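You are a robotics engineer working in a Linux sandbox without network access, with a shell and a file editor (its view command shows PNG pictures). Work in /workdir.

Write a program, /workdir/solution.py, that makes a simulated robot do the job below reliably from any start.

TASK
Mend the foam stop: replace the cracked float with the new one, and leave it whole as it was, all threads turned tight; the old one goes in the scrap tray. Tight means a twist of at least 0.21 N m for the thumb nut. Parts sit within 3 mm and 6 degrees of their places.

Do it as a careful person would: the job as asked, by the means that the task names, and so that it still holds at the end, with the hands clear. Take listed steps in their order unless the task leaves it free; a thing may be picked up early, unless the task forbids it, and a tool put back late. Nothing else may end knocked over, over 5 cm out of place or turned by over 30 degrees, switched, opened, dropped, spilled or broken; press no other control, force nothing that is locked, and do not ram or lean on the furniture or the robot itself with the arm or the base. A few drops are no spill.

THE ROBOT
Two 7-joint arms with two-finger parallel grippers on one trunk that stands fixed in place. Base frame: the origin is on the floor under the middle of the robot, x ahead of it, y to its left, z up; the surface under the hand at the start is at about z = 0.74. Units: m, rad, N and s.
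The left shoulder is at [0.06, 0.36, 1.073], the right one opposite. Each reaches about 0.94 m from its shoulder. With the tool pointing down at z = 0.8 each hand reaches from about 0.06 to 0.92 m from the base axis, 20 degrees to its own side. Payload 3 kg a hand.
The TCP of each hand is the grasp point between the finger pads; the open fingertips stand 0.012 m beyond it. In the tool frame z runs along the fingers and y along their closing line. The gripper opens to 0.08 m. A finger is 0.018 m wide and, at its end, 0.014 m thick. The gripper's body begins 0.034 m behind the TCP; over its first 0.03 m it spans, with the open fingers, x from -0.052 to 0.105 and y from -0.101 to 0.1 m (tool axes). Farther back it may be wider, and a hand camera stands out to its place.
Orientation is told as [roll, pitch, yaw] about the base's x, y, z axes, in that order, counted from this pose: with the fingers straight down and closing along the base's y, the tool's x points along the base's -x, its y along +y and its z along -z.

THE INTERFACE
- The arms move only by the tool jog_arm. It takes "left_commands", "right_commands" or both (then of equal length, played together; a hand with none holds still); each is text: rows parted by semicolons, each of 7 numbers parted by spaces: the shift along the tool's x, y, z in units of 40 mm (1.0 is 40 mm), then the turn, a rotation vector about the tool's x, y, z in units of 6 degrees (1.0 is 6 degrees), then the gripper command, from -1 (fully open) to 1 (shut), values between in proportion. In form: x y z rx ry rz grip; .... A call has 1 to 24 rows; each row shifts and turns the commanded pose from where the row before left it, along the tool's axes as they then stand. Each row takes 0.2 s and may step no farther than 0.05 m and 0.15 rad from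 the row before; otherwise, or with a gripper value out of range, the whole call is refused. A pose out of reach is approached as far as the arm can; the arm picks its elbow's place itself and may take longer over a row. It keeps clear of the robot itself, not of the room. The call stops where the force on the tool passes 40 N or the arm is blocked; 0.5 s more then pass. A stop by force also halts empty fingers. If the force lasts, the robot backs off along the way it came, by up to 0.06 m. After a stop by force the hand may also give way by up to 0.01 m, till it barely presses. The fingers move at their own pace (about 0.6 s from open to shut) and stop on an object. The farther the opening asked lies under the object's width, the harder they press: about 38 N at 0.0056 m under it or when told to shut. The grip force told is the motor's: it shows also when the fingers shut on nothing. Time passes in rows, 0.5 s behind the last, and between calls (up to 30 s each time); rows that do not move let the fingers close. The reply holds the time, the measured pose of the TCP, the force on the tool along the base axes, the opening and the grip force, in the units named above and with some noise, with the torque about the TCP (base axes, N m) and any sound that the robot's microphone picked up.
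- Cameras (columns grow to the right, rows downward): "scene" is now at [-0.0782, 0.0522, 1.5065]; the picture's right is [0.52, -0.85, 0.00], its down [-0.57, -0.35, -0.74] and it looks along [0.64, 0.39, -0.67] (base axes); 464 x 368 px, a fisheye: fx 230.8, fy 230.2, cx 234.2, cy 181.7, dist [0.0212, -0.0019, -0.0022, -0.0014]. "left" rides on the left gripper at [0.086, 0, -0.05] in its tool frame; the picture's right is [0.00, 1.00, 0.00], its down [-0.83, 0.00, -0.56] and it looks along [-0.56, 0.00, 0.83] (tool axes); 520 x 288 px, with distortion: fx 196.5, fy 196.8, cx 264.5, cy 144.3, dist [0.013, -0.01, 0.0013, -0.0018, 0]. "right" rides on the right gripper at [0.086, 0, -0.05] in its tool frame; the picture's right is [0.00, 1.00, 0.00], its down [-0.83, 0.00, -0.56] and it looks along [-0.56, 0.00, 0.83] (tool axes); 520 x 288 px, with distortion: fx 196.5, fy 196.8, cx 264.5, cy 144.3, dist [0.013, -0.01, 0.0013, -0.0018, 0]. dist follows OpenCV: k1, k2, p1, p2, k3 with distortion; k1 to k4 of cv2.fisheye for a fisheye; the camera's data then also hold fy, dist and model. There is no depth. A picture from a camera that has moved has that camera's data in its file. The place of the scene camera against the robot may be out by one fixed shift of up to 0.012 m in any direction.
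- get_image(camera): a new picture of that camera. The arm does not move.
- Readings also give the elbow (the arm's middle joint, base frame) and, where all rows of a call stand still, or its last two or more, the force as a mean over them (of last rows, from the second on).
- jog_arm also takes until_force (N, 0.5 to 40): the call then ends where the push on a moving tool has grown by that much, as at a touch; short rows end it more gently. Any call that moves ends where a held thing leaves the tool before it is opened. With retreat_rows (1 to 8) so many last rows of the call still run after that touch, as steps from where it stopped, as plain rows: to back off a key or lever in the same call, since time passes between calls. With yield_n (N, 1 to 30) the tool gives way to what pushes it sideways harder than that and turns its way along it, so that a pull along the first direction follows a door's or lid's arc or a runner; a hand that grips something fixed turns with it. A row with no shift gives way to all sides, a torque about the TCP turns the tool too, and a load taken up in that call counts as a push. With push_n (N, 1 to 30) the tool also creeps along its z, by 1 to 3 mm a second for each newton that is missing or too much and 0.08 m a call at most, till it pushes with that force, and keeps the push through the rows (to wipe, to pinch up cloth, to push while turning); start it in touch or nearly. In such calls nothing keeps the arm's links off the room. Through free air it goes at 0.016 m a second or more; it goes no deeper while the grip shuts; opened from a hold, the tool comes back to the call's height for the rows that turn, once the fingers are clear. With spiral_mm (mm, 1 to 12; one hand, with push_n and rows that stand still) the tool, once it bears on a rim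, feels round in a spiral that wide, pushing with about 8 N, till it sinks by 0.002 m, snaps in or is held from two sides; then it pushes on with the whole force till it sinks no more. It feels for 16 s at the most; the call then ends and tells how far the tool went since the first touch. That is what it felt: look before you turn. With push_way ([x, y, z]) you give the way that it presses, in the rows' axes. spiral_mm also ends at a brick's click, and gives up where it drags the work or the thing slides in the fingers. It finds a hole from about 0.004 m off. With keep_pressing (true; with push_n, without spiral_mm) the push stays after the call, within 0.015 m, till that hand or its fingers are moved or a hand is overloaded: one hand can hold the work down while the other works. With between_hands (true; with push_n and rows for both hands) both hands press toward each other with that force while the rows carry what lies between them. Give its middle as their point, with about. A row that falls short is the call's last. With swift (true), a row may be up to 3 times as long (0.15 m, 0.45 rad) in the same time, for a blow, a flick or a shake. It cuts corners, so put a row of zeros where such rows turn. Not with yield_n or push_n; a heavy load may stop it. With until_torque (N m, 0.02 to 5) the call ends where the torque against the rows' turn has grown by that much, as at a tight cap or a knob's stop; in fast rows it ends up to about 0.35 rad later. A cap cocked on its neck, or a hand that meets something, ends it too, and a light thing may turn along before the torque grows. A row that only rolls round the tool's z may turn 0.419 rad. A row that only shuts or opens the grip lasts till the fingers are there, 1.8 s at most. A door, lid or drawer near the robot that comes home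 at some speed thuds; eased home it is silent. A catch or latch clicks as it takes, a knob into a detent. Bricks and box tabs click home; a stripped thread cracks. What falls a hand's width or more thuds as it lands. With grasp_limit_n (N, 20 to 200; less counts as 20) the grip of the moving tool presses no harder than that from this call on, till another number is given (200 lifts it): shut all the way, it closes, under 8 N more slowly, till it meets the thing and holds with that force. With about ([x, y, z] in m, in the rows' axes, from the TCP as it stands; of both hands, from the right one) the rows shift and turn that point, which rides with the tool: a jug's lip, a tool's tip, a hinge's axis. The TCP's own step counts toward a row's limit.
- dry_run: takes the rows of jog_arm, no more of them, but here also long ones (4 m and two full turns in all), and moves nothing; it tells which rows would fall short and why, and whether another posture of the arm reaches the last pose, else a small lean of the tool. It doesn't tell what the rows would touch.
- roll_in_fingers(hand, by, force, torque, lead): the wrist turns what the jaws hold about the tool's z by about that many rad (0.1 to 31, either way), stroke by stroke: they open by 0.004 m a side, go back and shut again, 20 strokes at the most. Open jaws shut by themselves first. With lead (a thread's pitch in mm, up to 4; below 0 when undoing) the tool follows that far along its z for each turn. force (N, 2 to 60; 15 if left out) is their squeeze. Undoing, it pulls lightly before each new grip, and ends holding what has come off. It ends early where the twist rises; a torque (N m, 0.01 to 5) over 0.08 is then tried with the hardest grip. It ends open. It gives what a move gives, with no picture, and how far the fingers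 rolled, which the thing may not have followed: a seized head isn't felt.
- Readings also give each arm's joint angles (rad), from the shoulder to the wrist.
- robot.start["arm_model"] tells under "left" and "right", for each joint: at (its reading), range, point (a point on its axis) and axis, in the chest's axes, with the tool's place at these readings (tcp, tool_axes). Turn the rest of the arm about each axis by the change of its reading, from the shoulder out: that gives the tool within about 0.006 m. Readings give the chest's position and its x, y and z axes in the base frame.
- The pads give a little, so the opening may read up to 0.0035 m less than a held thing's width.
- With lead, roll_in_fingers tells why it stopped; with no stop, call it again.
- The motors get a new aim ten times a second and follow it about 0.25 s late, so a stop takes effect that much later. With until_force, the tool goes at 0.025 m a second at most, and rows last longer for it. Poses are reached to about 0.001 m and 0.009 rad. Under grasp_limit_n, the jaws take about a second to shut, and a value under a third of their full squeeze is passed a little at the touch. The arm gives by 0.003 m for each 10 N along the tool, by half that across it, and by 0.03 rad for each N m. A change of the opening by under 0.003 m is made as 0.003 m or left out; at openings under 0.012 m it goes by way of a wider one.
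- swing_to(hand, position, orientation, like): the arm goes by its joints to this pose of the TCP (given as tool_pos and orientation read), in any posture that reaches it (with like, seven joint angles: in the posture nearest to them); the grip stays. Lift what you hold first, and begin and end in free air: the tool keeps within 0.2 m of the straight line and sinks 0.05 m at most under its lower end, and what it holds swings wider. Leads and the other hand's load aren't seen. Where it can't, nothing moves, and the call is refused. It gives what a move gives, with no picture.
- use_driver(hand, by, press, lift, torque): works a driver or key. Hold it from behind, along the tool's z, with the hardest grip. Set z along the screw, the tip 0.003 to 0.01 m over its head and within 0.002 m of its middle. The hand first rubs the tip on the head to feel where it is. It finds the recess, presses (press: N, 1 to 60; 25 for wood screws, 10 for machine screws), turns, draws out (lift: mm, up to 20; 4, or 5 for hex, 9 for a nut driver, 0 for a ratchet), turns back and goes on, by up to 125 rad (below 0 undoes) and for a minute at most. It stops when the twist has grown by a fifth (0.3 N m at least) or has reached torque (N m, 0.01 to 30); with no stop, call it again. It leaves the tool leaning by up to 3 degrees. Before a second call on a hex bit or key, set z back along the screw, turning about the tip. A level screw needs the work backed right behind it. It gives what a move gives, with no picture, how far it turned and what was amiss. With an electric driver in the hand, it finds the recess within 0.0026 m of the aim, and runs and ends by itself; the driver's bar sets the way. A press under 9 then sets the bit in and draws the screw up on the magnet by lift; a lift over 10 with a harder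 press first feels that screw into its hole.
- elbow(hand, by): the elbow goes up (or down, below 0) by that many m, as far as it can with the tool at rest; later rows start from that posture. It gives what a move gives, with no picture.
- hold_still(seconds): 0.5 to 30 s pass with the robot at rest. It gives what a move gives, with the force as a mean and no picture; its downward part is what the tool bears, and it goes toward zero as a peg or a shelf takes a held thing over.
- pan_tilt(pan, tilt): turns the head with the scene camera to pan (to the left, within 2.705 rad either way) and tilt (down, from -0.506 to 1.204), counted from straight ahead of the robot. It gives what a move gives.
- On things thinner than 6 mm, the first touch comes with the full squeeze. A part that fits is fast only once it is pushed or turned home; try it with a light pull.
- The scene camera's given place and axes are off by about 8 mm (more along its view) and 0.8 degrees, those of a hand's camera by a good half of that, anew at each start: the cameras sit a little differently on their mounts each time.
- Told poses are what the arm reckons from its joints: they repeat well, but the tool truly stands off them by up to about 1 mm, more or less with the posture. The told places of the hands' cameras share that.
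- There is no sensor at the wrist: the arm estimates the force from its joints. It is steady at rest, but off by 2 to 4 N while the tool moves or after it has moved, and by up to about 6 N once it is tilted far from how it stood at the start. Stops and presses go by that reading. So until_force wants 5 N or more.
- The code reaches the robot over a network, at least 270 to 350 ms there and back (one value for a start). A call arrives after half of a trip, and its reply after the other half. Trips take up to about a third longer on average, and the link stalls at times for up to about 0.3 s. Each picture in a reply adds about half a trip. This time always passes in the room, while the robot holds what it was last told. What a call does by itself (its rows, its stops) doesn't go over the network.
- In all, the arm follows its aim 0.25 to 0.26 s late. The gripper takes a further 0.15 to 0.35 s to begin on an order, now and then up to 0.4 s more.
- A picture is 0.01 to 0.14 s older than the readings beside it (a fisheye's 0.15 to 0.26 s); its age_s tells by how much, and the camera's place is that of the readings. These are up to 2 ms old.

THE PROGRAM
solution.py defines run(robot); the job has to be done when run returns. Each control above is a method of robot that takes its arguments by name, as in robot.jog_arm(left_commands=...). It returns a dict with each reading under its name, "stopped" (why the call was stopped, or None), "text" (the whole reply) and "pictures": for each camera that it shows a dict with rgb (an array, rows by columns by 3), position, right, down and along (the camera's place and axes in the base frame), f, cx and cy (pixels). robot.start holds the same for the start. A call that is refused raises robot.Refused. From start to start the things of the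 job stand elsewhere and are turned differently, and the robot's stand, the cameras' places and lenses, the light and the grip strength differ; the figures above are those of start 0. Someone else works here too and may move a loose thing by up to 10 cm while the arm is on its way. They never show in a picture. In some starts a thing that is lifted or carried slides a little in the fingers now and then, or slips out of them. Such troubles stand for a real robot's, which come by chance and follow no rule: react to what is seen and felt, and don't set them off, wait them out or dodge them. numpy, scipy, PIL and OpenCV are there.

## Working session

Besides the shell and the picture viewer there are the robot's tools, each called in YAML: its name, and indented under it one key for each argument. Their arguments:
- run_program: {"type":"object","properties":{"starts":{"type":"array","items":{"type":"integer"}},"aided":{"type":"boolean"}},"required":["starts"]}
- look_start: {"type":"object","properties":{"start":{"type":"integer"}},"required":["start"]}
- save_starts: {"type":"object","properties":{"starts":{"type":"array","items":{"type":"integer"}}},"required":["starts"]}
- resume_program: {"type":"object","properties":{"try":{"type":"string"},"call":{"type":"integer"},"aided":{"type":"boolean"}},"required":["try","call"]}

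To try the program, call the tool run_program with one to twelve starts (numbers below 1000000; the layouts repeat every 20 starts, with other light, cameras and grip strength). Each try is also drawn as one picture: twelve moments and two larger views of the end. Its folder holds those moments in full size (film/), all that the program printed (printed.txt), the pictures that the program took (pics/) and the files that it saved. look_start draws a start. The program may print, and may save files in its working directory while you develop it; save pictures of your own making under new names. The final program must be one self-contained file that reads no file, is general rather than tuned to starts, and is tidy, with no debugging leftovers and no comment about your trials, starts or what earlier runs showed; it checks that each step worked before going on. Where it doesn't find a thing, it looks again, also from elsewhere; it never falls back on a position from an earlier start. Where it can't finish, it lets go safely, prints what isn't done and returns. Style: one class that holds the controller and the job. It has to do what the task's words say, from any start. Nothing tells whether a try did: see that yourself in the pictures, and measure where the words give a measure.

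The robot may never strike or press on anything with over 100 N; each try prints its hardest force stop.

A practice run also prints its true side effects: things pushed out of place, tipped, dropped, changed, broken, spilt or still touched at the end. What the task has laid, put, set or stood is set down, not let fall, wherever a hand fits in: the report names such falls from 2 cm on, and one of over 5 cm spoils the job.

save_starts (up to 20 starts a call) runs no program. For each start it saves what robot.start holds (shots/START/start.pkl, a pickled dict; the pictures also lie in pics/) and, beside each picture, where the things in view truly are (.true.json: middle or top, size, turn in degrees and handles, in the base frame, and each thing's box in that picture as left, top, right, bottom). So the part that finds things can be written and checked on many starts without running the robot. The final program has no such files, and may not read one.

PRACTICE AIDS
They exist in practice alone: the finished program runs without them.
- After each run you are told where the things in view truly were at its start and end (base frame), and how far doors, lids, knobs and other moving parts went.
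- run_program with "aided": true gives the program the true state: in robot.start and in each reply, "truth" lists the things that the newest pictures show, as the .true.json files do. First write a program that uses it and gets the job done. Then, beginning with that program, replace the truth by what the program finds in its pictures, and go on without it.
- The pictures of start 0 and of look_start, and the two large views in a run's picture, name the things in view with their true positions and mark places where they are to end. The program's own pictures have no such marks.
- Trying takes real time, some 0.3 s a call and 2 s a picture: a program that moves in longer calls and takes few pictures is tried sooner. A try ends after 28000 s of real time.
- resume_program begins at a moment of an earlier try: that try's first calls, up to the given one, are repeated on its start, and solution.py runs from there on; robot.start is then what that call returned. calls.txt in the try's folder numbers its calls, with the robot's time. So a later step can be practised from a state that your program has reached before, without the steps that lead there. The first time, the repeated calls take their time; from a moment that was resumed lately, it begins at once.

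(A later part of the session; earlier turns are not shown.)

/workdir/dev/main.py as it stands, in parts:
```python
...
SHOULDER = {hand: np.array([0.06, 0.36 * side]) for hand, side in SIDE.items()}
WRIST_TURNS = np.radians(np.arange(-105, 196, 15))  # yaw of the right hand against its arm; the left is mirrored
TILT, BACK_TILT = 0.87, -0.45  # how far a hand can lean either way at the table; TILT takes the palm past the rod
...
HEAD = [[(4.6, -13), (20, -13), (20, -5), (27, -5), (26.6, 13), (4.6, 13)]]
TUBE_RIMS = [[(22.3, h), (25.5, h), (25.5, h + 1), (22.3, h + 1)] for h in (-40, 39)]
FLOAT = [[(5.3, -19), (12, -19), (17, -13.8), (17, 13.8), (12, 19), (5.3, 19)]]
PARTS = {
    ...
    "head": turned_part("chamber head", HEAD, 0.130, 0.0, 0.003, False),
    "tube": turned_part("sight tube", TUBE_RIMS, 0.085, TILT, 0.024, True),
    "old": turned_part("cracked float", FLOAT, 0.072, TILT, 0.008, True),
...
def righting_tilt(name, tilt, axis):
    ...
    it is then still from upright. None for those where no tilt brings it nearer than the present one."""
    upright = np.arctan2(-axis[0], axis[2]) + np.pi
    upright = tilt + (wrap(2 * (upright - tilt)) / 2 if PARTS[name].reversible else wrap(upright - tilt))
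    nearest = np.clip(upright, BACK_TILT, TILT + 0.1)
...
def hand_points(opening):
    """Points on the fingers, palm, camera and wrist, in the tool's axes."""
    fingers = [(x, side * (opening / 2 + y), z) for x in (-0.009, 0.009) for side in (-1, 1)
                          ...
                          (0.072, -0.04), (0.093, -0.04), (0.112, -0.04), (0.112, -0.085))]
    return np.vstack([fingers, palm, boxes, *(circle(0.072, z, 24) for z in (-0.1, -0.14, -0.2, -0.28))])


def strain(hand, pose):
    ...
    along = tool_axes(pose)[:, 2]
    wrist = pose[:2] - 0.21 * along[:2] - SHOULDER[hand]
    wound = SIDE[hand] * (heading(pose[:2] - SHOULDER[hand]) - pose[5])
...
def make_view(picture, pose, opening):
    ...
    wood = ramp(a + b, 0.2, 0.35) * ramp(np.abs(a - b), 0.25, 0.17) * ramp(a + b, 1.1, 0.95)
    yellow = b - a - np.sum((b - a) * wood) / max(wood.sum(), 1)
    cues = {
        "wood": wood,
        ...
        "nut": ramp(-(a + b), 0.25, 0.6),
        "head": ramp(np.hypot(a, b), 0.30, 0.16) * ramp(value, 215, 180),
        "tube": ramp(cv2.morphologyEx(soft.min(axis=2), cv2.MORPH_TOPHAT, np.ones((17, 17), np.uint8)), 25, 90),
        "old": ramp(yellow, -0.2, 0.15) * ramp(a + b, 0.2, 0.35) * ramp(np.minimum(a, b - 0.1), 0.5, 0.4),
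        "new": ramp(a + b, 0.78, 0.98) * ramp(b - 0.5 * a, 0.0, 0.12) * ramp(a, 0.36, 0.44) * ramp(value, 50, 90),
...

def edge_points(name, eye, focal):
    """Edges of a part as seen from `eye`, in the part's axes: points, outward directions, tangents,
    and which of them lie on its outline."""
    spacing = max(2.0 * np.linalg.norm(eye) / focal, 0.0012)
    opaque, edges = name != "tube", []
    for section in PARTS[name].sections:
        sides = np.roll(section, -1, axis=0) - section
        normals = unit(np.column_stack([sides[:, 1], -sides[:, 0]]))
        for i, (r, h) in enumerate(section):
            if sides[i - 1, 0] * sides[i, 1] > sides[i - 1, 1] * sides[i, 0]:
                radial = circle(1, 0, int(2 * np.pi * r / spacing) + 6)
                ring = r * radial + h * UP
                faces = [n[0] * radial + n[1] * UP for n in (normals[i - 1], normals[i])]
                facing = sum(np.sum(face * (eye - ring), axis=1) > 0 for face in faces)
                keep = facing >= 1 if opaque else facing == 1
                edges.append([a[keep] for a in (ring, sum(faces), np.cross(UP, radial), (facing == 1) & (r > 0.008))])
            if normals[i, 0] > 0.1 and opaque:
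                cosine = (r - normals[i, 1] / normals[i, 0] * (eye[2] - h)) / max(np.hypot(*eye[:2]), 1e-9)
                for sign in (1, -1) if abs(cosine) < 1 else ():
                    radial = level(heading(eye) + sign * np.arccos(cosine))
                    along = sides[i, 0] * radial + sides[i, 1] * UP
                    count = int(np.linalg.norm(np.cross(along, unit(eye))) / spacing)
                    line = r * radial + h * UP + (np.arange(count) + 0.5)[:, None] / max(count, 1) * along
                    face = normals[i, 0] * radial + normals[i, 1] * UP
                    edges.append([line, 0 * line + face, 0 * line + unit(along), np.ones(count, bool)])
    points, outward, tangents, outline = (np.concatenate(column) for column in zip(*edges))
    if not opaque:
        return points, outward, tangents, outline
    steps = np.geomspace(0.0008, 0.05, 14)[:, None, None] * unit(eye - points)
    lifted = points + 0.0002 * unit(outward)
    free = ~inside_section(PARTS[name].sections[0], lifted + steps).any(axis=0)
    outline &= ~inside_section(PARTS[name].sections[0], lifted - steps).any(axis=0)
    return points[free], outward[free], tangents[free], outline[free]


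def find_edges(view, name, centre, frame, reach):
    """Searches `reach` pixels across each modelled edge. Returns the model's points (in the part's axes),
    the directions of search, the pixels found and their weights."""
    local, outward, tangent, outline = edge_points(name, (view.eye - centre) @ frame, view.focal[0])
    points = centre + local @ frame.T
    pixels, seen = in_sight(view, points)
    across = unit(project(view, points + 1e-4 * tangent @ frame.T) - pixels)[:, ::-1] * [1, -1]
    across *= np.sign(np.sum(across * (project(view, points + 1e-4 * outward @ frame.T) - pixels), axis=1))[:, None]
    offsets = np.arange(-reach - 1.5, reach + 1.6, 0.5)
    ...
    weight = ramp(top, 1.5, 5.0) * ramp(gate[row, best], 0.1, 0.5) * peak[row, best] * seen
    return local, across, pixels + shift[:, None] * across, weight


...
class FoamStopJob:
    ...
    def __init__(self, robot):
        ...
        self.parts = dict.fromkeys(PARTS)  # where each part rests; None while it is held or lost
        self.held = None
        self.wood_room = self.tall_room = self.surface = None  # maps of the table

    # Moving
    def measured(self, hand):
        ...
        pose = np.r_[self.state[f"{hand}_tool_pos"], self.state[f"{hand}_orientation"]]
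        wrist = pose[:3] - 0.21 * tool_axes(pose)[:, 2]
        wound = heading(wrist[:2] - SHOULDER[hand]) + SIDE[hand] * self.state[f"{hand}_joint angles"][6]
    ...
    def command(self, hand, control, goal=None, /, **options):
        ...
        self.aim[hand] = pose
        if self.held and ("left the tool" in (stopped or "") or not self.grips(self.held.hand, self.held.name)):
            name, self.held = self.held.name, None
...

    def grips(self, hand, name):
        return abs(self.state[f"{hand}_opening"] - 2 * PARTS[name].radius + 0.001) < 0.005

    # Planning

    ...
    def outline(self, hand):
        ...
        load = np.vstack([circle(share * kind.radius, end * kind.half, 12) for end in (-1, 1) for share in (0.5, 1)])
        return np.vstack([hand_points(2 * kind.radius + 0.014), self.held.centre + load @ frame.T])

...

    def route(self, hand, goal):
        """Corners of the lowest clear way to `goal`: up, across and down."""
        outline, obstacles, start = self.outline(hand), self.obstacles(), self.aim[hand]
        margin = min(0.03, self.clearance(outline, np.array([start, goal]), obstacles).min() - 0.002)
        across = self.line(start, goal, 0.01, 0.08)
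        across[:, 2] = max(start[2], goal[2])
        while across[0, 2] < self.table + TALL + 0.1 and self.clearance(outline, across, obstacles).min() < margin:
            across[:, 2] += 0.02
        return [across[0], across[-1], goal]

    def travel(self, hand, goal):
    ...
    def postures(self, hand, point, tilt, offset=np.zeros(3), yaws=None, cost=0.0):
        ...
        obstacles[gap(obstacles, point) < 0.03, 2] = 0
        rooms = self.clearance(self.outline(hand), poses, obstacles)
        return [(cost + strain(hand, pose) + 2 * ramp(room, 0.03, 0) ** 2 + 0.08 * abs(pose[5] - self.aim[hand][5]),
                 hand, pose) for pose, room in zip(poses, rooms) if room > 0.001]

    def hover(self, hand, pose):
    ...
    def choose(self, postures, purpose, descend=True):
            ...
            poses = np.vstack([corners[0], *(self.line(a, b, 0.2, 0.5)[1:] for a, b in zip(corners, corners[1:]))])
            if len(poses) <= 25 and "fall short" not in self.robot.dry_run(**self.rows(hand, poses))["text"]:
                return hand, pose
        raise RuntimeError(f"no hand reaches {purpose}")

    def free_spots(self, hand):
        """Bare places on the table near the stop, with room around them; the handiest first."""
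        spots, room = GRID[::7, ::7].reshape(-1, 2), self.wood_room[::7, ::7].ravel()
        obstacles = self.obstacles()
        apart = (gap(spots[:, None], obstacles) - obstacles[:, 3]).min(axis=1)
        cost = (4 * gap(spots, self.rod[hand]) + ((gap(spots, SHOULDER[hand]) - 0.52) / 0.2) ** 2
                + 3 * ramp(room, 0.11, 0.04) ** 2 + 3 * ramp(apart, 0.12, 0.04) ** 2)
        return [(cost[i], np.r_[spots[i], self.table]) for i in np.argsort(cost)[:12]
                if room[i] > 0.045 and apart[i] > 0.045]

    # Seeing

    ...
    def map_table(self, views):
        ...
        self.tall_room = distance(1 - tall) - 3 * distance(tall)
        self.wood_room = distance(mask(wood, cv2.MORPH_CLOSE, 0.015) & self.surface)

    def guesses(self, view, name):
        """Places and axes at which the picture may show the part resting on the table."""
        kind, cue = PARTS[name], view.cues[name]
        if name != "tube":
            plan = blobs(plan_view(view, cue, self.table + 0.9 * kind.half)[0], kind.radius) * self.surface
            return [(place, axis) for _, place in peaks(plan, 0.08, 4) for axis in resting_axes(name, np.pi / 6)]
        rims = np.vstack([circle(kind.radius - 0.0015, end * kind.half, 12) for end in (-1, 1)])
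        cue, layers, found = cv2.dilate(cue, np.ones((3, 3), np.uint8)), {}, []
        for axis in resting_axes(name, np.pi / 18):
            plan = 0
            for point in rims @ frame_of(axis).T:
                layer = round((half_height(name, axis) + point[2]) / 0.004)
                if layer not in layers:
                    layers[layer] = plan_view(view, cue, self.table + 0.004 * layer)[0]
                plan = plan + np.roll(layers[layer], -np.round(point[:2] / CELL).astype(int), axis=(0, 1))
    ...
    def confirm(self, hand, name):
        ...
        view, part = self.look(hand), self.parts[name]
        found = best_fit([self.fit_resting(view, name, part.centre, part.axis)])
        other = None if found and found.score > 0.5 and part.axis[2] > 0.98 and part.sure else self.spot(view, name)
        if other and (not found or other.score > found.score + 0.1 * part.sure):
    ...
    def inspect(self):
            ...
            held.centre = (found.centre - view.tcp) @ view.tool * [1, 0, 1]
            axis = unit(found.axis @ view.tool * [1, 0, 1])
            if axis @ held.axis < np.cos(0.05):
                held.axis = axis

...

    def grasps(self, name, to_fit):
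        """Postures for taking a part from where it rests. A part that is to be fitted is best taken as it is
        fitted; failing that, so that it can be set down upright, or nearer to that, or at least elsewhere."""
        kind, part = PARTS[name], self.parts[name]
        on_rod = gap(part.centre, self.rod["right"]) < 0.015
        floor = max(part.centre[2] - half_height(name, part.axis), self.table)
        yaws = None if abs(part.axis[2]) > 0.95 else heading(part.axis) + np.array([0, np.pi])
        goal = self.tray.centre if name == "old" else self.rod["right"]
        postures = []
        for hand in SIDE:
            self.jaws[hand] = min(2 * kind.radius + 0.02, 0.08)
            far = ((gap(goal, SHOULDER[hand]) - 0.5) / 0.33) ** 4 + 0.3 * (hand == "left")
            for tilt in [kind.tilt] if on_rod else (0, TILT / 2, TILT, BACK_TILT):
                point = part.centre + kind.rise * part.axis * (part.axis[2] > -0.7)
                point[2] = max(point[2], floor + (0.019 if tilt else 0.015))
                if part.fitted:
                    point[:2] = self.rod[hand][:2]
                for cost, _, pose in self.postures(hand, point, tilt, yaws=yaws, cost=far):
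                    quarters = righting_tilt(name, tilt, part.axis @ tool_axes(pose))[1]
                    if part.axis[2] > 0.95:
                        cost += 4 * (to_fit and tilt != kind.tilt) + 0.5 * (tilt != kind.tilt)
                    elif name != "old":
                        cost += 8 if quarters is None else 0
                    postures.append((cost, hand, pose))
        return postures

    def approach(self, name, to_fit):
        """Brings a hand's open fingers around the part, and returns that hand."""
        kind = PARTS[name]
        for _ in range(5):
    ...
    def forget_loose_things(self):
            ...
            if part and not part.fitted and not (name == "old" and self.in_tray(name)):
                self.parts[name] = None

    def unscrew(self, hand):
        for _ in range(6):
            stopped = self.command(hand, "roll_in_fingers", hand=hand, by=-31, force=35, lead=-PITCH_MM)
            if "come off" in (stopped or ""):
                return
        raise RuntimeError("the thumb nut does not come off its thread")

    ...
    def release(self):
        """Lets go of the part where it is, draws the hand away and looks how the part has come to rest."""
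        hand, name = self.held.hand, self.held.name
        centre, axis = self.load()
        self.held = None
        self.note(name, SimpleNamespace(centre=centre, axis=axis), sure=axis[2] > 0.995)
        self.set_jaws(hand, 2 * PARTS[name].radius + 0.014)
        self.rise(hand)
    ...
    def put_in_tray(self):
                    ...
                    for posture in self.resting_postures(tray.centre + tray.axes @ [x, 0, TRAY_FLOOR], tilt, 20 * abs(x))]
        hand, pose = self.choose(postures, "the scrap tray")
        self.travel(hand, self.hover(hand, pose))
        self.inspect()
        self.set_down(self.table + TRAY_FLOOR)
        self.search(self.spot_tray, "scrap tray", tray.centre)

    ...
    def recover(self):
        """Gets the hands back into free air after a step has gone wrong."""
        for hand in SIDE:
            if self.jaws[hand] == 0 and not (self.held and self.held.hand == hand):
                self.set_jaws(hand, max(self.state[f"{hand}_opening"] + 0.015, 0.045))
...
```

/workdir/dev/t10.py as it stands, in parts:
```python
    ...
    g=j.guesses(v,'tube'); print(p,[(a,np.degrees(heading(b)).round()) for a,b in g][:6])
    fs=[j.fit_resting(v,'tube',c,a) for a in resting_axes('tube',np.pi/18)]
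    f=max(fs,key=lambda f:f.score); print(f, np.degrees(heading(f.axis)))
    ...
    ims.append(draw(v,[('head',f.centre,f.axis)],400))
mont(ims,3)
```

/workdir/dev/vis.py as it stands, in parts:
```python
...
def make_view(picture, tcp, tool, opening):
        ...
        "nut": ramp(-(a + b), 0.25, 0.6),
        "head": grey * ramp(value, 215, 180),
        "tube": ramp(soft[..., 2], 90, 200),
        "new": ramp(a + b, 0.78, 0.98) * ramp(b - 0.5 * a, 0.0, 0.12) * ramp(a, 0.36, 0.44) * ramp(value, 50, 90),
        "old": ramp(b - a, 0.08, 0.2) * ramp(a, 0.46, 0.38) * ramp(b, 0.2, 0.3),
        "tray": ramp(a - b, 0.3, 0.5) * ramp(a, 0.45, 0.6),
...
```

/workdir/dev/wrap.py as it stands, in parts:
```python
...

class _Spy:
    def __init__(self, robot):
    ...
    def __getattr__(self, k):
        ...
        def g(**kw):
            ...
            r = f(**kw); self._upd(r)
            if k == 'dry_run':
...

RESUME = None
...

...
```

View /workdir/pics/a.png

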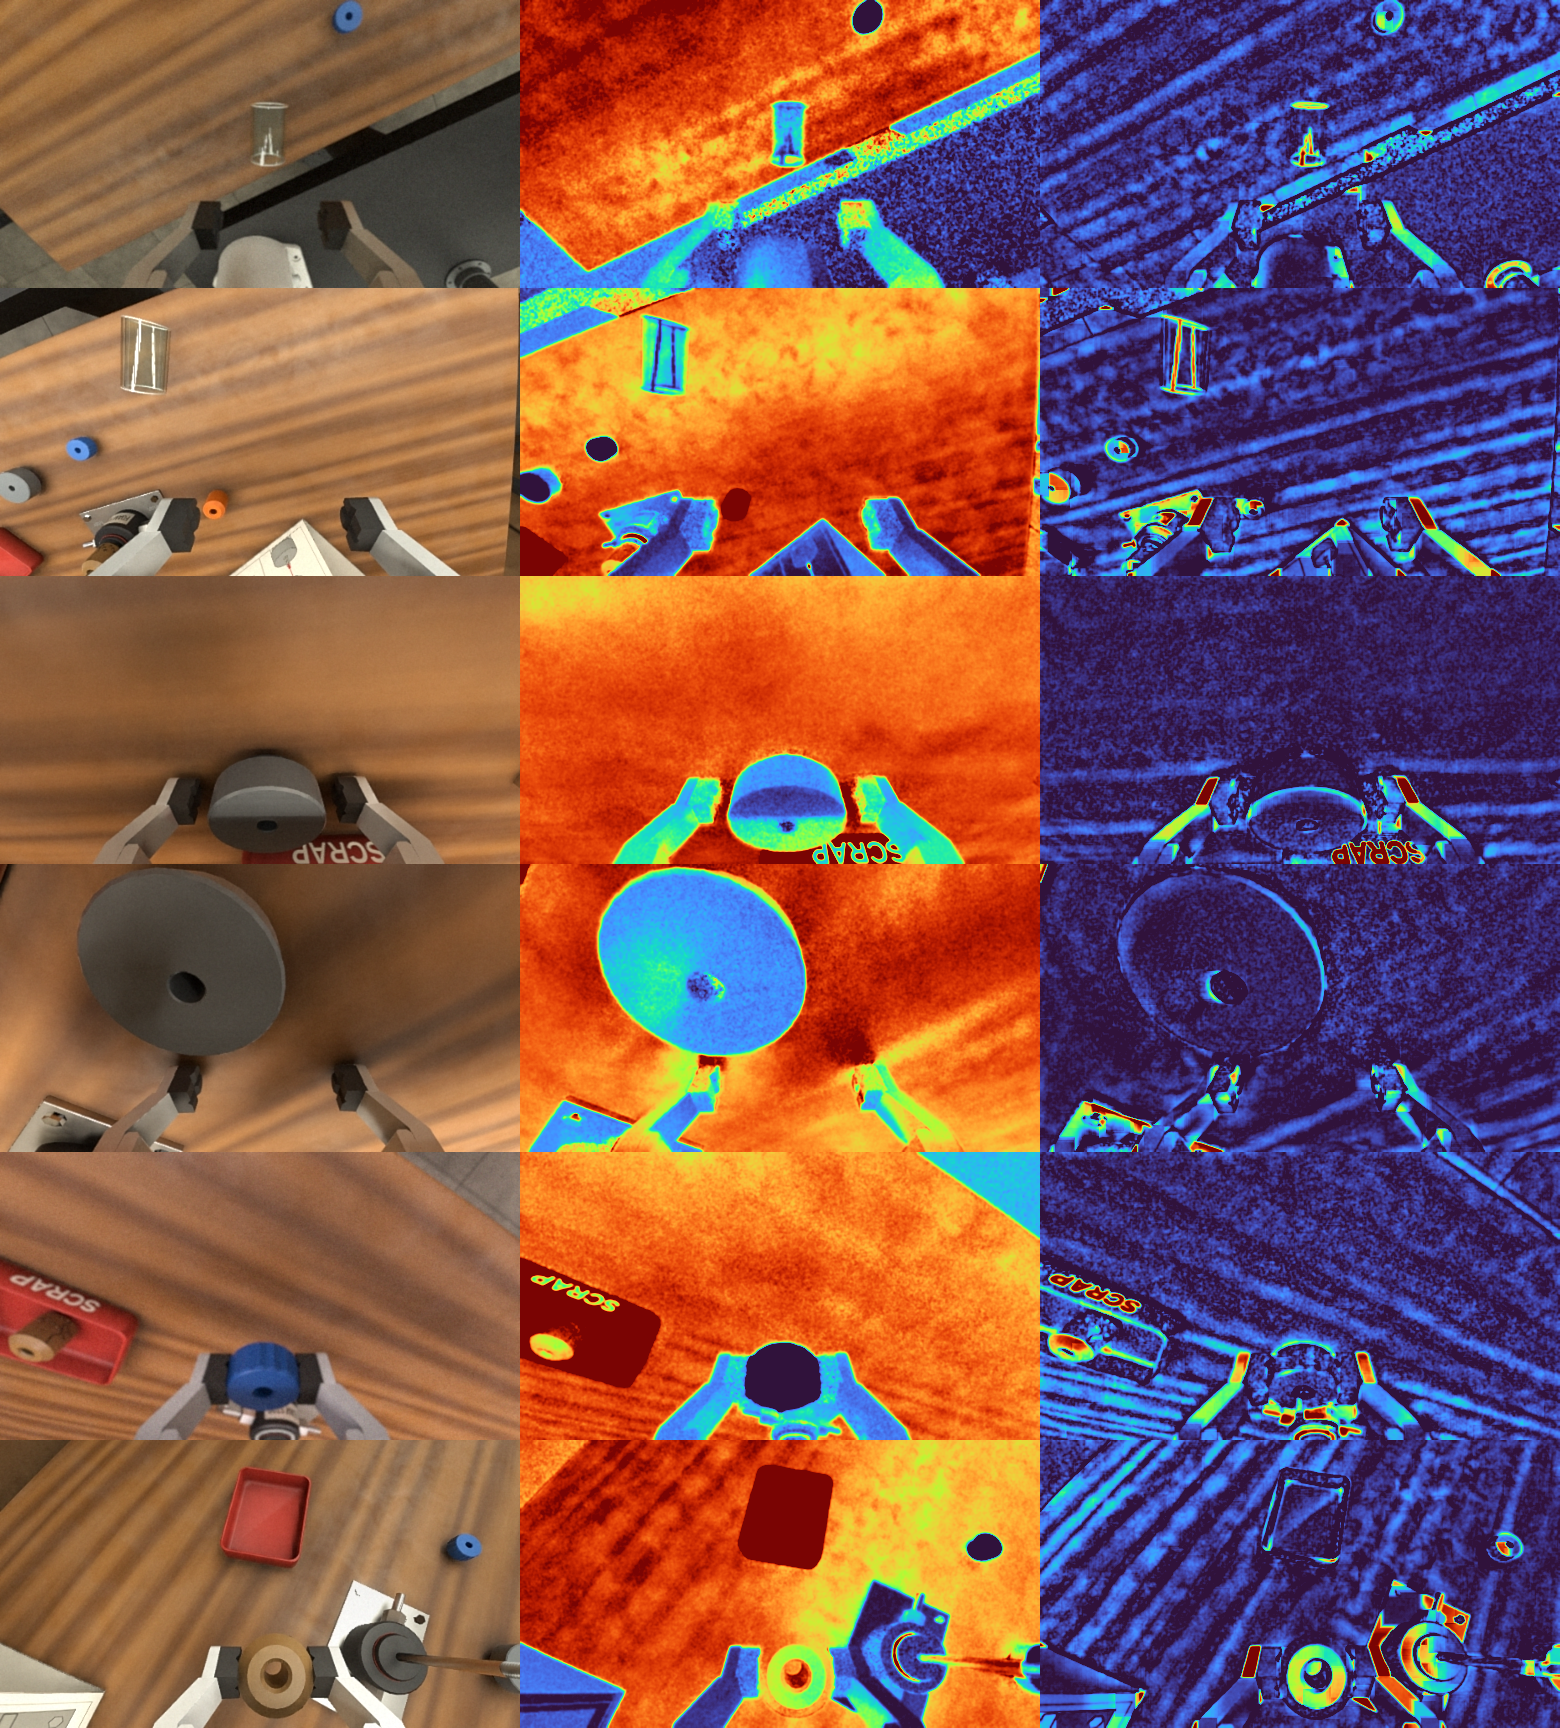

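```bash
cd /workdir/dev; python - <<'E'
import pickle,numpy as np
np.set_printoptions(precision=4,suppress=True)
S=pickle.load(open('/workdir/shots/0/start.pkl','rb'))
m=S['arm_model']['right']
for k,v in m.items(): print(k); print(np.array(v))
print(S['right_elbow'])
E
```

```text
at
[ 0.3847 -0.0197  0.1272  2.0548  0.0031  1.1072  0.5105]
range
[[-2.8623  2.8623]
 [-1.7279  1.7279]
 [-2.8623  2.8623]
 [ 0.1047  3.0369]
 [-2.8623  2.8623]
 [-0.576   3.1241]
 [-3.6477  2.0769]]
point
[[ 0.06   -0.36    0.    ]
 [ 0.06   -0.36    0.    ]
 [ 0.0542 -0.3623  0.3159]
 [ 0.1262 -0.3219  0.3175]
 [ 0.4578 -0.1359  0.2193]
 [ 0.4578 -0.1359  0.2193]
 [ 0.5345 -0.0929  0.1122]]
axis
[[ 0.      0.      1.    ]
 [-0.3752  0.927   0.    ]
 [-0.0182 -0.0074  0.9998]
 [-0.4898  0.8718 -0.0025]
 [ 0.78    0.4369 -0.448 ]
 [-0.4886  0.8725  0.0003]
 [-0.0009 -0.0002 -1.    ]]
slides
[False False False False False False False]
tcp
[ 0.5344 -0.0929  0.0122]
tool_axes
[[-1.      0.0001  0.0009]
 [ 0.0001  1.     -0.0002]
 [-0.0009 -0.0002 -1.    ]]
[0.1259, -0.322, 1.391]
```

```bash
cd /workdir; python - <<'E'
import sys; sys.path.insert(0,'/workdir/dev')
from ed import Ed
e=Ed()
# cues
e.rep('''    yellow = b - a - np.sum((b - a) * wood) / max(wood.sum(), 1)
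''','''    wood_a, wood_b = (np.average(ratio, weights=wood + 1e-6) for ratio in (a, b))
    grey = ramp(np.abs(a), 0.9 * wood_a, 0.45 * wood_a)
    streak = ramp(cv2.morphologyEx(log.min(axis=2), cv2.MORPH_TOPHAT, np.ones((17, 17), np.uint8)), 0.2, 0.55)
''')
e.rep('''        "head": ramp(np.hypot(a, b), 0.30, 0.16) * ramp(value, 215, 180),
        "tube": ramp(cv2.morphologyEx(soft.min(axis=2), cv2.MORPH_TOPHAT, np.ones((17, 17), np.uint8)), 25, 90),
        "old": ramp(yellow, -0.2, 0.15) *''','''        "head": grey * ramp(value, 215, 180),
        "rims": grey * streak,
        "tube": grey * (0.6 + 0.4 * streak),
        "old": ramp(b - wood_b - a + wood_a, -0.2, 0.15) *''')
e.rep('''TUBE_RIMS = [[(22.3, h), (25.5, h), (25.5, h + 1), (22.3, h + 1)] for h in (-40, 39)]
''','''TUBE = [[(22.3, h), (25.5, h), (25.5, h + 1), (22.3, h + 1)] for h in (-40, 39)]  # its two frosted rims
''')
e.rep('"sight tube", TUBE_RIMS,','"sight tube", TUBE,')
e.method('edge_points','''def edge_points(name, eye, focal):
    """Edges of a part as seen from `eye`, in the part's axes: points, outward directions, tangents,
    and which of them lie on its outline."""
    kind, opaque, edges = PARTS[name], name != "tube", []
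    spacing = max(2.0 * np.linalg.norm(eye) / focal, 0.0012)

    def flank(r, h, side):
        normal = unit(np.array([side[1], -side[0]]))
        cosine = (r - normal[1] / normal[0] * (eye[2] - h)) / max(np.hypot(*eye[:2]), 1e-9)
        for sign in (1, -1) if abs(cosine) < 1 else ():
            radial = level(heading(eye) + sign * np.arccos(cosine))
            along, count = side[0] * radial + side[1] * UP, int(np.linalg.norm(side) / spacing) + 1
            line = r * radial + h * UP + (np.arange(count) + 0.5)[:, None] / count * along
            face = normal[0] * radial + normal[1] * UP
            edges.append([line, 0 * line + face, 0 * line + unit(along), np.ones(count, bool)])

    for section in kind.sections:
        sides = np.roll(section, -1, axis=0) - section
        normals = unit(np.column_stack([sides[:, 1], -sides[:, 0]]))
        for i, (r, h) in enumerate(section):
            if sides[i - 1, 0] * sides[i, 1] > sides[i - 1, 1] * sides[i, 0]:
                radial = circle(1, 0, int(2 * np.pi * r / spacing) + 6)
                ring = r * radial + h * UP
                faces = [n[0] * radial + n[1] * UP for n in (normals[i - 1], normals[i])]
                facing = sum(np.sum(face * (eye - ring), axis=1) > 0 for face in faces)
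                keep = facing >= 1 if opaque else facing == 1
                edges.append([a[keep] for a in (ring, sum(faces), np.cross(UP, radial), (facing == 1) & (r > 0.008))])
            if normals[i, 0] > 0.1 and opaque:
                flank(r, h, sides[i])
    if not opaque:
        flank(kind.radius - 0.0005, -kind.half, np.array([0, 2 * kind.half]))
    points, outward, tangents, outline = (np.concatenate(column) for column in zip(*edges))
    if not opaque:
        return points, outward, tangents, outline
    steps = np.geomspace(0.0008, 0.05, 14)[:, None, None] * unit(eye - points)
    lifted = points + 0.0002 * unit(outward)
    free = ~inside_section(kind.sections[0], lifted + steps).any(axis=0)
    outline &= ~inside_section(kind.sections[0], lifted - steps).any(axis=0)
    return points[free], outward[free], tangents[free], outline[free]
''',indent='')
e.rep('''    the directions of search, the pixels found and their weights."""''','''    the directions of search, the pixels found, and weights that average 1 if every edge shows clearly."""''')
e.rep('''    across = unit(project(view, points + 1e-4 * tangent @ frame.T) - pixels)[:, ::-1] * [1, -1]
''','''    strokes = project(view, points + 1e-4 * tangent @ frame.T) - pixels
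    length = np.linalg.norm(strokes, axis=1) + 1e-6
    across = unit(strokes)[:, ::-1] * [1, -1]
''')
e.rep('''    return local, across, pixels + shift[:, None] * across, weight
''','''    return local, across, pixels + shift[:, None] * across, weight * np.minimum(length / np.mean(length), 2)
''')
e.method('guesses','''    def guesses(self, view, name):
        """Places and axes at which the picture may show the part resting on the table."""
        kind = PARTS[name]
        plan = blobs(plan_view(view, view.cues[name], self.table + min(kind.half, kind.radius))[0], kind.radius)
        found = [(place, axis) for _, place in peaks(plan * self.surface, 0.08, 4) for axis in resting_axes(name)]
        if name == "tube":
            rims, plan = cv2.dilate(view.cues["rims"], np.ones((3, 3), np.uint8)), 0
            shifts = np.round(circle(kind.radius - 0.0015, 0, 16)[:, :2] / CELL).astype(int)
            for height in (0, 2 * kind.half):
                layer = plan_view(view, rims, self.table + height)[0]
                plan = plan + np.mean([np.roll(layer, shift, axis=(0, 1)) for shift in shifts], axis=0) / 2
            found += [(place, UP) for _, place in peaks(plan * self.surface, 0.25, 5)]
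        return found
''')
e.method('resting_axes','''def resting_axes(name):
    """The ways a part can rest on the table: on an end, or on its side at some heading."""
    if PARTS[name].reversible:
        return [UP, *level(np.radians(np.arange(0, 180, 20)))]
    return [UP, -UP, *level(np.radians(np.arange(0, 360, 30)))]
''',indent='')
e.rep("for axis in resting_axes(name, np.pi / 6)]\n        return best_fit([first,","for axis in resting_axes(name)]\n        return best_fit([first,")
e.rep('''        found = best_fit([self.fit_resting(view, name, part.centre, part.axis)])
''','''        found = best_fit([self.fit_resting(view, name, part.centre, part.axis)], least=0.25)
''')
# arm model
e.rep('''    """Points on the fingers, palm, camera and wrist, in the tool's axes."""''','''    """Points on the fingers, the palm and the camera, in the tool's axes."""''')
e.rep('''    return np.vstack([fingers, palm, boxes, *(circle(0.072, z, 24) for z in (-0.1, -0.14, -0.2, -0.28))])
''','''    return np.vstack([fingers, palm, boxes])


def arm_spheres(hand, poses):
    """Spheres around the wrist and the forearm, the elbow being up: their middles for each pose, and their radii."""
    along, shoulder = tool_axes(poses)[..., 2], np.r_[SHOULDER[hand], SHOULDER_HEIGHT]
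    wrist = hub = poses[:, :3] - HAND_LENGTH * along
    for _ in range(3):
        span = np.linalg.norm(wrist - shoulder, axis=1, keepdims=True)
        out = (wrist - shoulder) / span
        way = np.clip((span ** 2 + UPPER_ARM ** 2 - FOREARM ** 2) / (2 * span), -UPPER_ARM, UPPER_ARM)
        elbow = shoulder + way * out + np.sqrt(UPPER_ARM ** 2 - way ** 2) * unit(UP - out[:, 2:] * out)
        back = unit(elbow - wrist)
        side = unit(np.cross(along, back))
        wrist = hub + WRIST_OFFSET * np.cross(side, along)
    spheres = [(hub + way * along, radius) for way, radius in ((0.07, 0.068), (0.01, 0.068), (-0.04, 0.058))]
    spheres += [(wrist + way * back + aside * side, radius) for way, aside, radius in (
        (0, 0, 0.06), (0, 0.075, 0.06), (0.08, 0.085, 0.05), (0.16, 0.06, 0.065), (0.24, 0.01, 0.075), (0.35, 0, 0.08))]
    return np.stack([middle for middle, _ in spheres], axis=1), np.array([radius for _, radius in spheres])
''')
e.rep('''WRIST_TURNS =''','''SHOULDER_HEIGHT, UPPER_ARM, FOREARM, WRIST_OFFSET, HAND_LENGTH = 1.073, 0.327, 0.393, 0.088, 0.207
WRIST_TURNS =''')
e.rep("wrist = pose[:2] - 0.21 * along[:2] - SHOULDER[hand]","wrist = pose[:2] - HAND_LENGTH * along[:2] - SHOULDER[hand]")
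e.rep("wrist = pose[:3] - 0.21 * tool_axes(pose)[:, 2]","wrist = pose[:3] - HAND_LENGTH * tool_axes(pose)[:, 2]")
e.method('clearance','''    def clearance(self, hand, poses, obstacles):
        """For each pose, the least distance of the arm and its load from the obstacles and from anything tall."""
        points = poses[:, None, :3] + self.outline(hand) @ tool_axes(poses).transpose(0, 2, 1)
        middles, radii = arm_spheres(hand, poses)
        points, radii = np.hstack([points, middles]), np.r_[np.zeros(points.shape[1]), radii]
        beside, above = gap(points[:, :, None], obstacles) - obstacles[:, 3], points[..., 2:] - obstacles[:, 2]
        apart = np.where((beside > 0) & (above > 0), np.hypot(beside, above), np.maximum(beside, above)).min(axis=2)
        height = points[..., 2] - self.table
        room = sample(self.tall_room, (points[..., 1::-1] - GRID[0, 0, ::-1]) / CELL)
        return (np.minimum(apart, np.maximum(room + 0.15 * height, height - TALL)) - radii).min(axis=1)
''')
e.method('route','''    def route(self, hand, goal):
        """Corners of the lowest clear way to `goal`: up, across and down."""
        obstacles, start = self.obstacles(), self.aim[hand]
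        margin = min(0.03, self.clearance(hand, np.array([start, goal]), obstacles).min() - 0.002)
        across = self.line(start, goal, 0.01, 0.08)
        across[:, 2] = max(start[2], goal[2])
        while across[0, 2] < self.table + TALL + 0.1 and self.clearance(hand, across, obstacles).min() < margin:
            across[:, 2] += 0.02
        return [across[0], across[-1], goal]
''')
e.rep('''        rooms = self.clearance(self.outline(hand), poses, obstacles)
        return [(cost + strain(hand, pose) + 2 * ramp(room, 0.03, 0) ** 2 + 0.08 * abs(pose[5] - self.aim[hand][5]),
                 hand, pose) for pose, room in zip(poses, rooms) if room > 0.001]
''','''        rooms = self.clearance(hand, poses, obstacles)
        costs = cost + 2 * ramp(rooms, 0.03, 0) ** 2 + 0.08 * np.abs(poses[:, 5] - self.aim[hand][5])
        for failed_hand, failed in self.failures:
            costs += 3 * (failed_hand == hand) * np.all(np.abs(poses - failed) < [0.04] * 3 + [1, 0.2, 0.5], axis=1)
        return [(cost + strain(hand, pose), hand, pose) for cost, pose, room in zip(costs, poses, rooms) if room > 0.001]
''')
e.rep('''        self.held = None
        self.wood_room =''','''        self.held = None
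        self.chosen, self.failures = None, []  # the hand and pose last chosen, and those with which a step went wrong
        self.wood_room = self.edge_room =''')
e.rep('''["text"]:
                return hand, pose
''','''["text"]:
                self.chosen = hand, pose
                return self.chosen
''')
e.rep('''        """Gets the hands back into free air after a step has gone wrong."""
''','''        """Gets the hands back into free air after a step has gone wrong."""
        self.failures.append(self.chosen)
''')
e.rep('''or not self.grips(self.held.hand, self.held.name)):''','''or self.state[f"{self.held.hand}_opening"] < 0.012):''')
e.rep('''    def grips(self, hand, name):
        return abs(self.state[f"{hand}_opening"] - 2 * PARTS[name].radius + 0.001) < 0.005

''','')
e.rep("hand_points(2 * kind.radius + 0.014), self.held.centre","hand_points(self.held.width + 0.015), self.held.centre")
e.rep('''        hand, name = self.held.hand, self.held.name
        centre, axis = self.load()
        self.held = None
''','''        hand, name, width = self.held.hand, self.held.name, self.held.width
        centre, axis = self.load()
        self.held = None
''')
e.rep("self.set_jaws(hand, 2 * PARTS[name].radius + 0.014)","self.set_jaws(hand, width + 0.015)")
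e.rep('''        self.parts[name] = None
        if not self.grips(hand, name):
            raise RuntimeError(f"the fingers have not got the {kind.label}")
        self.held = SimpleNamespace(hand=hand, name=name, centre=centre,
                                    axis=unit(part.axis @ tool_axes(pose) * [1, 0, 1]))
''','''        self.parts[name] = None
        width, axis = self.state[f"{hand}_opening"], part.axis @ tool_axes(pose)
        endwise = abs(axis[1]) > 0.7
        if abs(width + 0.001 - 2 * (kind.half if endwise else kind.radius)) > 0.005:
            raise RuntimeError(f"the fingers have not got the {kind.label}")
        self.held = SimpleNamespace(hand=hand, name=name, width=width, centre=centre,
                                    axis=unit(axis * ([0, 1, 0] if endwise else [1, 0, 1])))
''')
e.rep('''            axis = unit(found.axis @ view.tool * [1, 0, 1])
            if axis @ held.axis < np.cos(0.05):
''','''            axis = unit(found.axis @ view.tool * [1, 0, 1])
            if not held.axis[1] and axis @ held.axis < np.cos(0.05):
''')
e.rep('''    upright = np.arctan2(-axis[0], axis[2]) + np.pi
''','''    if abs(axis[1]) > 0.7:
        return tilt, None
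    upright = np.arctan2(-axis[0], axis[2]) + np.pi
''')
e.method('grasps','''    def grasps(self, name, to_fit):
        """Postures for taking a part from where it rests. A part that is to be fitted is best taken as it is
        fitted; failing that, so that it can be set down upright, or nearer to that, or at least elsewhere."""
        kind, part = PARTS[name], self.parts[name]
        on_rod = gap(part.centre, self.rod["right"]) < 0.015
        floor = max(part.centre[2] - half_height(name, part.axis), self.table)
        upright, yaws = part.axis[2] > 0.95, None
        if abs(part.axis[2]) < 0.95:
            quarters = np.arange(0, 4, 1 if kind.half < 0.03 else 2)
            yaws = np.add.outer(heading(part.axis) + quarters * np.pi / 2, [0, -0.2, 0.2, -0.4, 0.4]).ravel()
        goal = self.tray.centre if name == "old" else self.rod["right"]
        postures = []
        for hand in SIDE:
            self.jaws[hand] = min(2 * kind.radius + (0.02 if yaws is None else 0.03), 0.08)
            far = ((gap(goal, SHOULDER[hand]) - 0.5) / 0.33) ** 4 + 0.3 * (hand == "left")
            for tilt in [kind.tilt] if on_rod else (0, TILT / 2, TILT, BACK_TILT):
                point = part.centre + kind.rise * upright * UP
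                point[2] = max(point[2], floor + (0.019 if tilt else 0.015))
                if part.fitted:
                    point[:2] = self.rod[hand][:2]
                for cost, _, pose in self.postures(hand, point, tilt, yaws=yaws, cost=far):
                    axis = part.axis @ tool_axes(pose)
                    if upright:
                        cost += 5 * (tilt != kind.tilt) if to_fit else abs(tilt)
                    else:
                        cost += 5 * abs(axis[1]) + 8 * (name != "old" and righting_tilt(name, tilt, axis)[1] is None)
                    postures.append((cost, hand, pose))
        return postures
''')
e.rep('''        hand, pose = self.choose(postures, "the scrap tray")
''','''        try:
            hand, pose = self.choose(postures, "the scrap tray")
        except RuntimeError:
            return self.put_aside()
''')
e.rep('''        self.wood_room = distance(mask(wood, cv2.MORPH_CLOSE, 0.015) & self.surface)
''','''        self.wood_room = distance(mask(wood, cv2.MORPH_CLOSE, 0.015) & self.surface)
        self.edge_room = distance(self.surface)
''')
e.method('free_spots','''    def free_spots(self, hand):
        """Bare places on the table near the stop, with room around them and far from its edge; the handiest first."""
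        spots = GRID[::7, ::7].reshape(-1, 2)
        room, edge = self.wood_room[::7, ::7].ravel(), self.edge_room[::7, ::7].ravel()
        obstacles = self.obstacles()
        apart = (gap(spots[:, None], obstacles) - obstacles[:, 3]).min(axis=1)
        cost = (4 * gap(spots, self.rod[hand]) + ((gap(spots, SHOULDER[hand]) - 0.52) / 0.2) ** 2
                + 3 * ramp(room, 0.1, 0.04) ** 2 + 3 * ramp(apart, 0.11, 0.04) ** 2 + 3 * ramp(edge, 0.25, 0.05) ** 2)
        return [(cost[i], np.r_[spots[i], self.table]) for i in np.argsort(cost)[:30:2]
                if room[i] > 0.045 and apart[i] > 0.045]
''')
e.save()
s=open('/workdir/dev/wrap.py').read()
s=s.replace("            if k == 'dry_run':","""            if 'right_elbow' in r: _ARM.append({k2: r[k2] for k2 in r if k2.endswith(('elbow', 'angles', 'tool_pos', 'orientation'))})
            if k == 'dry_run':""")
s=s.replace("class _Spy:","_ARM = []; _LOOKS = []\n\n\nclass _Spy:")
s=s.replace("RESUME = None\n","""_look = FoamStopJob.look
def _look2(self, hand):
    n0 = len(_PICS); v = _look(self, hand)
    _LOOKS.append(dict(n=self.robot.n, hand=hand, pic=_PICS.pop(), pose=self.measured(hand), opening=v.opening, mount=self.mount[hand], truth=dict(self.robot.truth), held=self.held and dict(vars(self.held)), step=self._k))
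    return v
FoamStopJob.look = _look2
_PICS = []; _mv = make_view
def make_view(p, *a):
    _PICS.append({**p, 'rgb': cv2.imencode('.png', p['rgb'])[1]}); return _mv(p, *a)

RESUME = None
""")
s=s.replace("    print('\\n' * 3000)","    _pk.dump((_ARM, _LOOKS), open('data.pkl', 'wb'))\n    print('\\n' * 3000)")
open('/workdir/dev/wrap.py','w').write(s)
E
cd dev; sed -i 's/resting_axes(.tube.,np.pi\/18)/resting_axes("tube")/' t10.py; sed -i 's/^mont(ims,3)/mont(ims,3)/' t10.py; cat >> t10.py <<'E'
j=J('015_start45',4); j.parts['tube']=None
for p in ('121_right','124_right','131_left','134_left','137_left','144_right'):
    t=time.time(); print(p,j.spot(W(j,p),'tube'),time.time()-t)
E
python t10.py
```

```text
121_right [(array([0.303, 0.698]), np.float64(0.0)), (array([0.303, 0.698]), np.float64(0.0)), (array([0.303, 0.698]), np.float64(20.0)), (array([0.303, 0.698]), np.float64(40.0)), (array([0.303, 0.698]), np.float64(60.0)), (array([0.303, 0.698]), np.float64(80.0))]
namespace(centre=array([0.2902, 0.2127, 0.7654]), axis=array([-0.8633,  0.5023, -0.0498]), score=np.float64(0.38763159376327083)) 149.80632822354522
124_right [(array([0.303, 0.206]), np.float64(0.0)), (array([0.303, 0.206]), np.float64(0.0)), (array([0.303, 0.206]), np.float64(20.0)), (array([0.303, 0.206]), np.float64(40.0)), (array([0.303, 0.206]), np.float64(60.0)), (array([0.303, 0.206]), np.float64(80.0))]
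namespace(centre=array([0.2904, 0.2121, 0.7656]), axis=array([-0.8583,  0.5124, -0.0276]), score=np.float64(0.446625681960498)) 149.16389658957135
131_left [(array([ 0.396, -0.061]), np.float64(0.0)), (array([ 0.396, -0.061]), np.float64(0.0)), (array([ 0.396, -0.061]), np.float64(20.0)), (array([ 0.396, -0.061]), np.float64(40.0)), (array([ 0.396, -0.061]), np.float64(60.0)), (array([ 0.396, -0.061]), np.float64(80.0))]
namespace(centre=array([0.291 , 0.2133, 0.7655]), axis=array([-0.8724,  0.4886, -0.0153]), score=np.float64(0.4348140108698163)) 150.74720878085841
namespace(centre=array([ 0.5602, -0.1172,  0.7508]), axis=array([-0.0055,  0.0006,  1.    ]), score=np.float64(0.44481486585792035))
namespace(centre=array([ 0.5607, -0.1174,  0.7514]), axis=array([-0.0013,  0.0003,  1.    ]), score=np.float64(0.7861332558360329))
namespace(centre=array([ 0.56  , -0.1175,  0.7503]), axis=array([ 0.0027, -0.0044,  1.    ]), score=np.float64(0.5974320314835563))
121_right namespace(centre=array([0.2902, 0.2128, 0.7649]), axis=array([-0.8635,  0.502 , -0.0489]), score=np.float64(0.3881236825551543)) 0.29226088523864746
124_right None 0.23987984657287598
131_left namespace(centre=array([0.2909, 0.213 , 0.765 ]), axis=array([-0.872 ,  0.4893, -0.0164]), score=np.float64(0.43396216266409265)) 0.34229230880737305
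134_left None 0.533057689666748
137_left None 0.3530564308166504
144_right None 0.2626955509185791
```

View /workdir/pics/a.png

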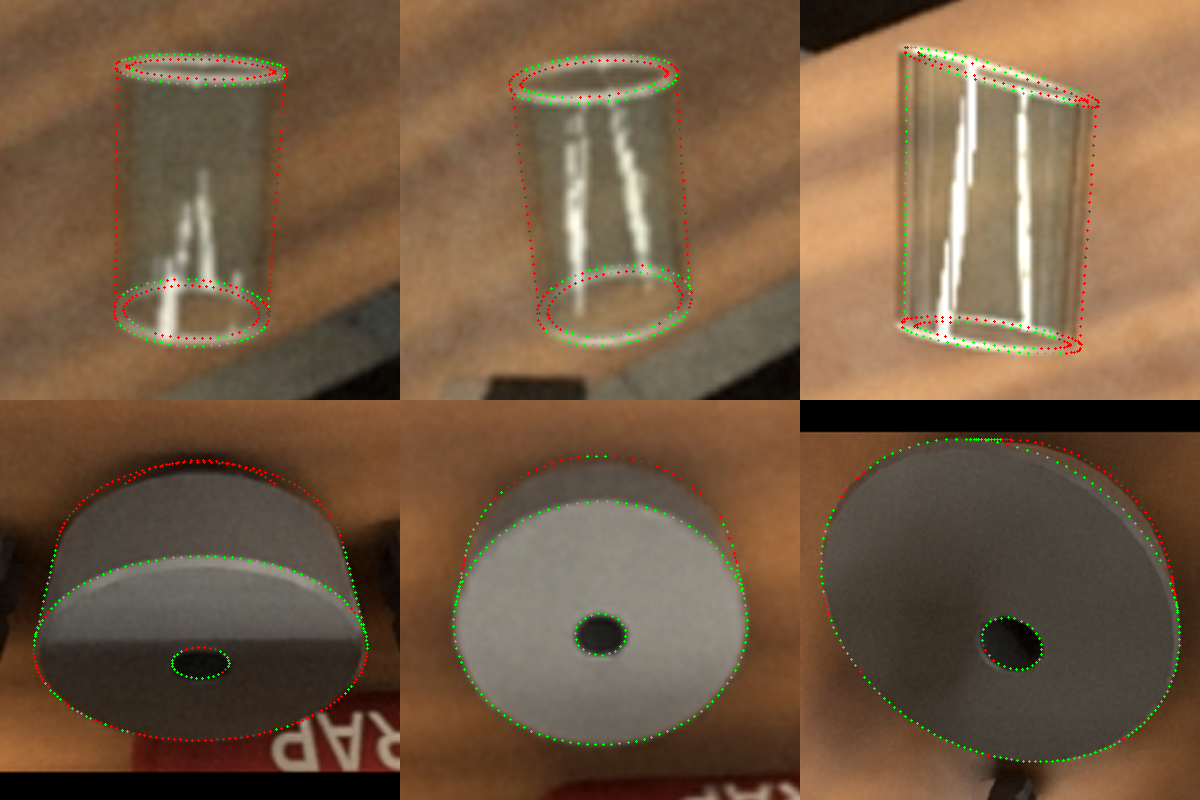

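```bash
cd /workdir; python - <<'E'
import sys; sys.path.insert(0,'/workdir/dev')
from ed import Ed
e=Ed()
e.rep("flank(kind.radius - 0.0005,","flank(kind.radius - 0.0023,")
e.rep("(20, -5), (27, -5), (26.6, 13)","(20, -3.5), (27, -3.5), (26.6, 13)")
e.save()
E
cd dev; python t10.py | grep -v array.*float64.0.0; cd ..; dev/build.sh; python -c "import solution"
```

```text
namespace(centre=array([0.2899, 0.2122, 0.7654]), axis=array([-0.8627,  0.5034, -0.0489]), score=np.float64(0.4006375175942798)) 149.7346239142124
namespace(centre=array([0.2905, 0.2122, 0.7656]), axis=array([-0.8582,  0.5126, -0.0283]), score=np.float64(0.46254445799804245)) 149.15126273952592
namespace(centre=array([0.2899, 0.2114, 0.7655]), axis=array([-0.8749,  0.484 , -0.0184]), score=np.float64(0.47207620321189203)) 151.04968758058934
namespace(centre=array([ 0.5606, -0.1172,  0.7507]), axis=array([-0.0084, -0.    ,  1.    ]), score=np.float64(0.5277399866890984))
namespace(centre=array([ 0.5608, -0.1174,  0.7513]), axis=array([-0.0016,  0.0003,  1.    ]), score=np.float64(0.8503217897343054))
namespace(centre=array([ 0.56  , -0.1175,  0.7503]), axis=array([ 0.0031, -0.0045,  1.    ]), score=np.float64(0.5952395989081958))
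121_right namespace(centre=array([0.2902, 0.2127, 0.7649]), axis=array([-0.8641,  0.5009, -0.0492]), score=np.float64(0.3987033093874153)) 0.28879499435424805
124_right None 0.23890185356140137
131_left namespace(centre=array([0.2898, 0.211 , 0.765 ]), axis=array([-0.8755,  0.4827, -0.0197]), score=np.float64(0.4655183175036579)) 0.3077383041381836
134_left None 0.47762274742126465
137_left None 0.3253927230834961
144_right None 0.23130488395690918
```

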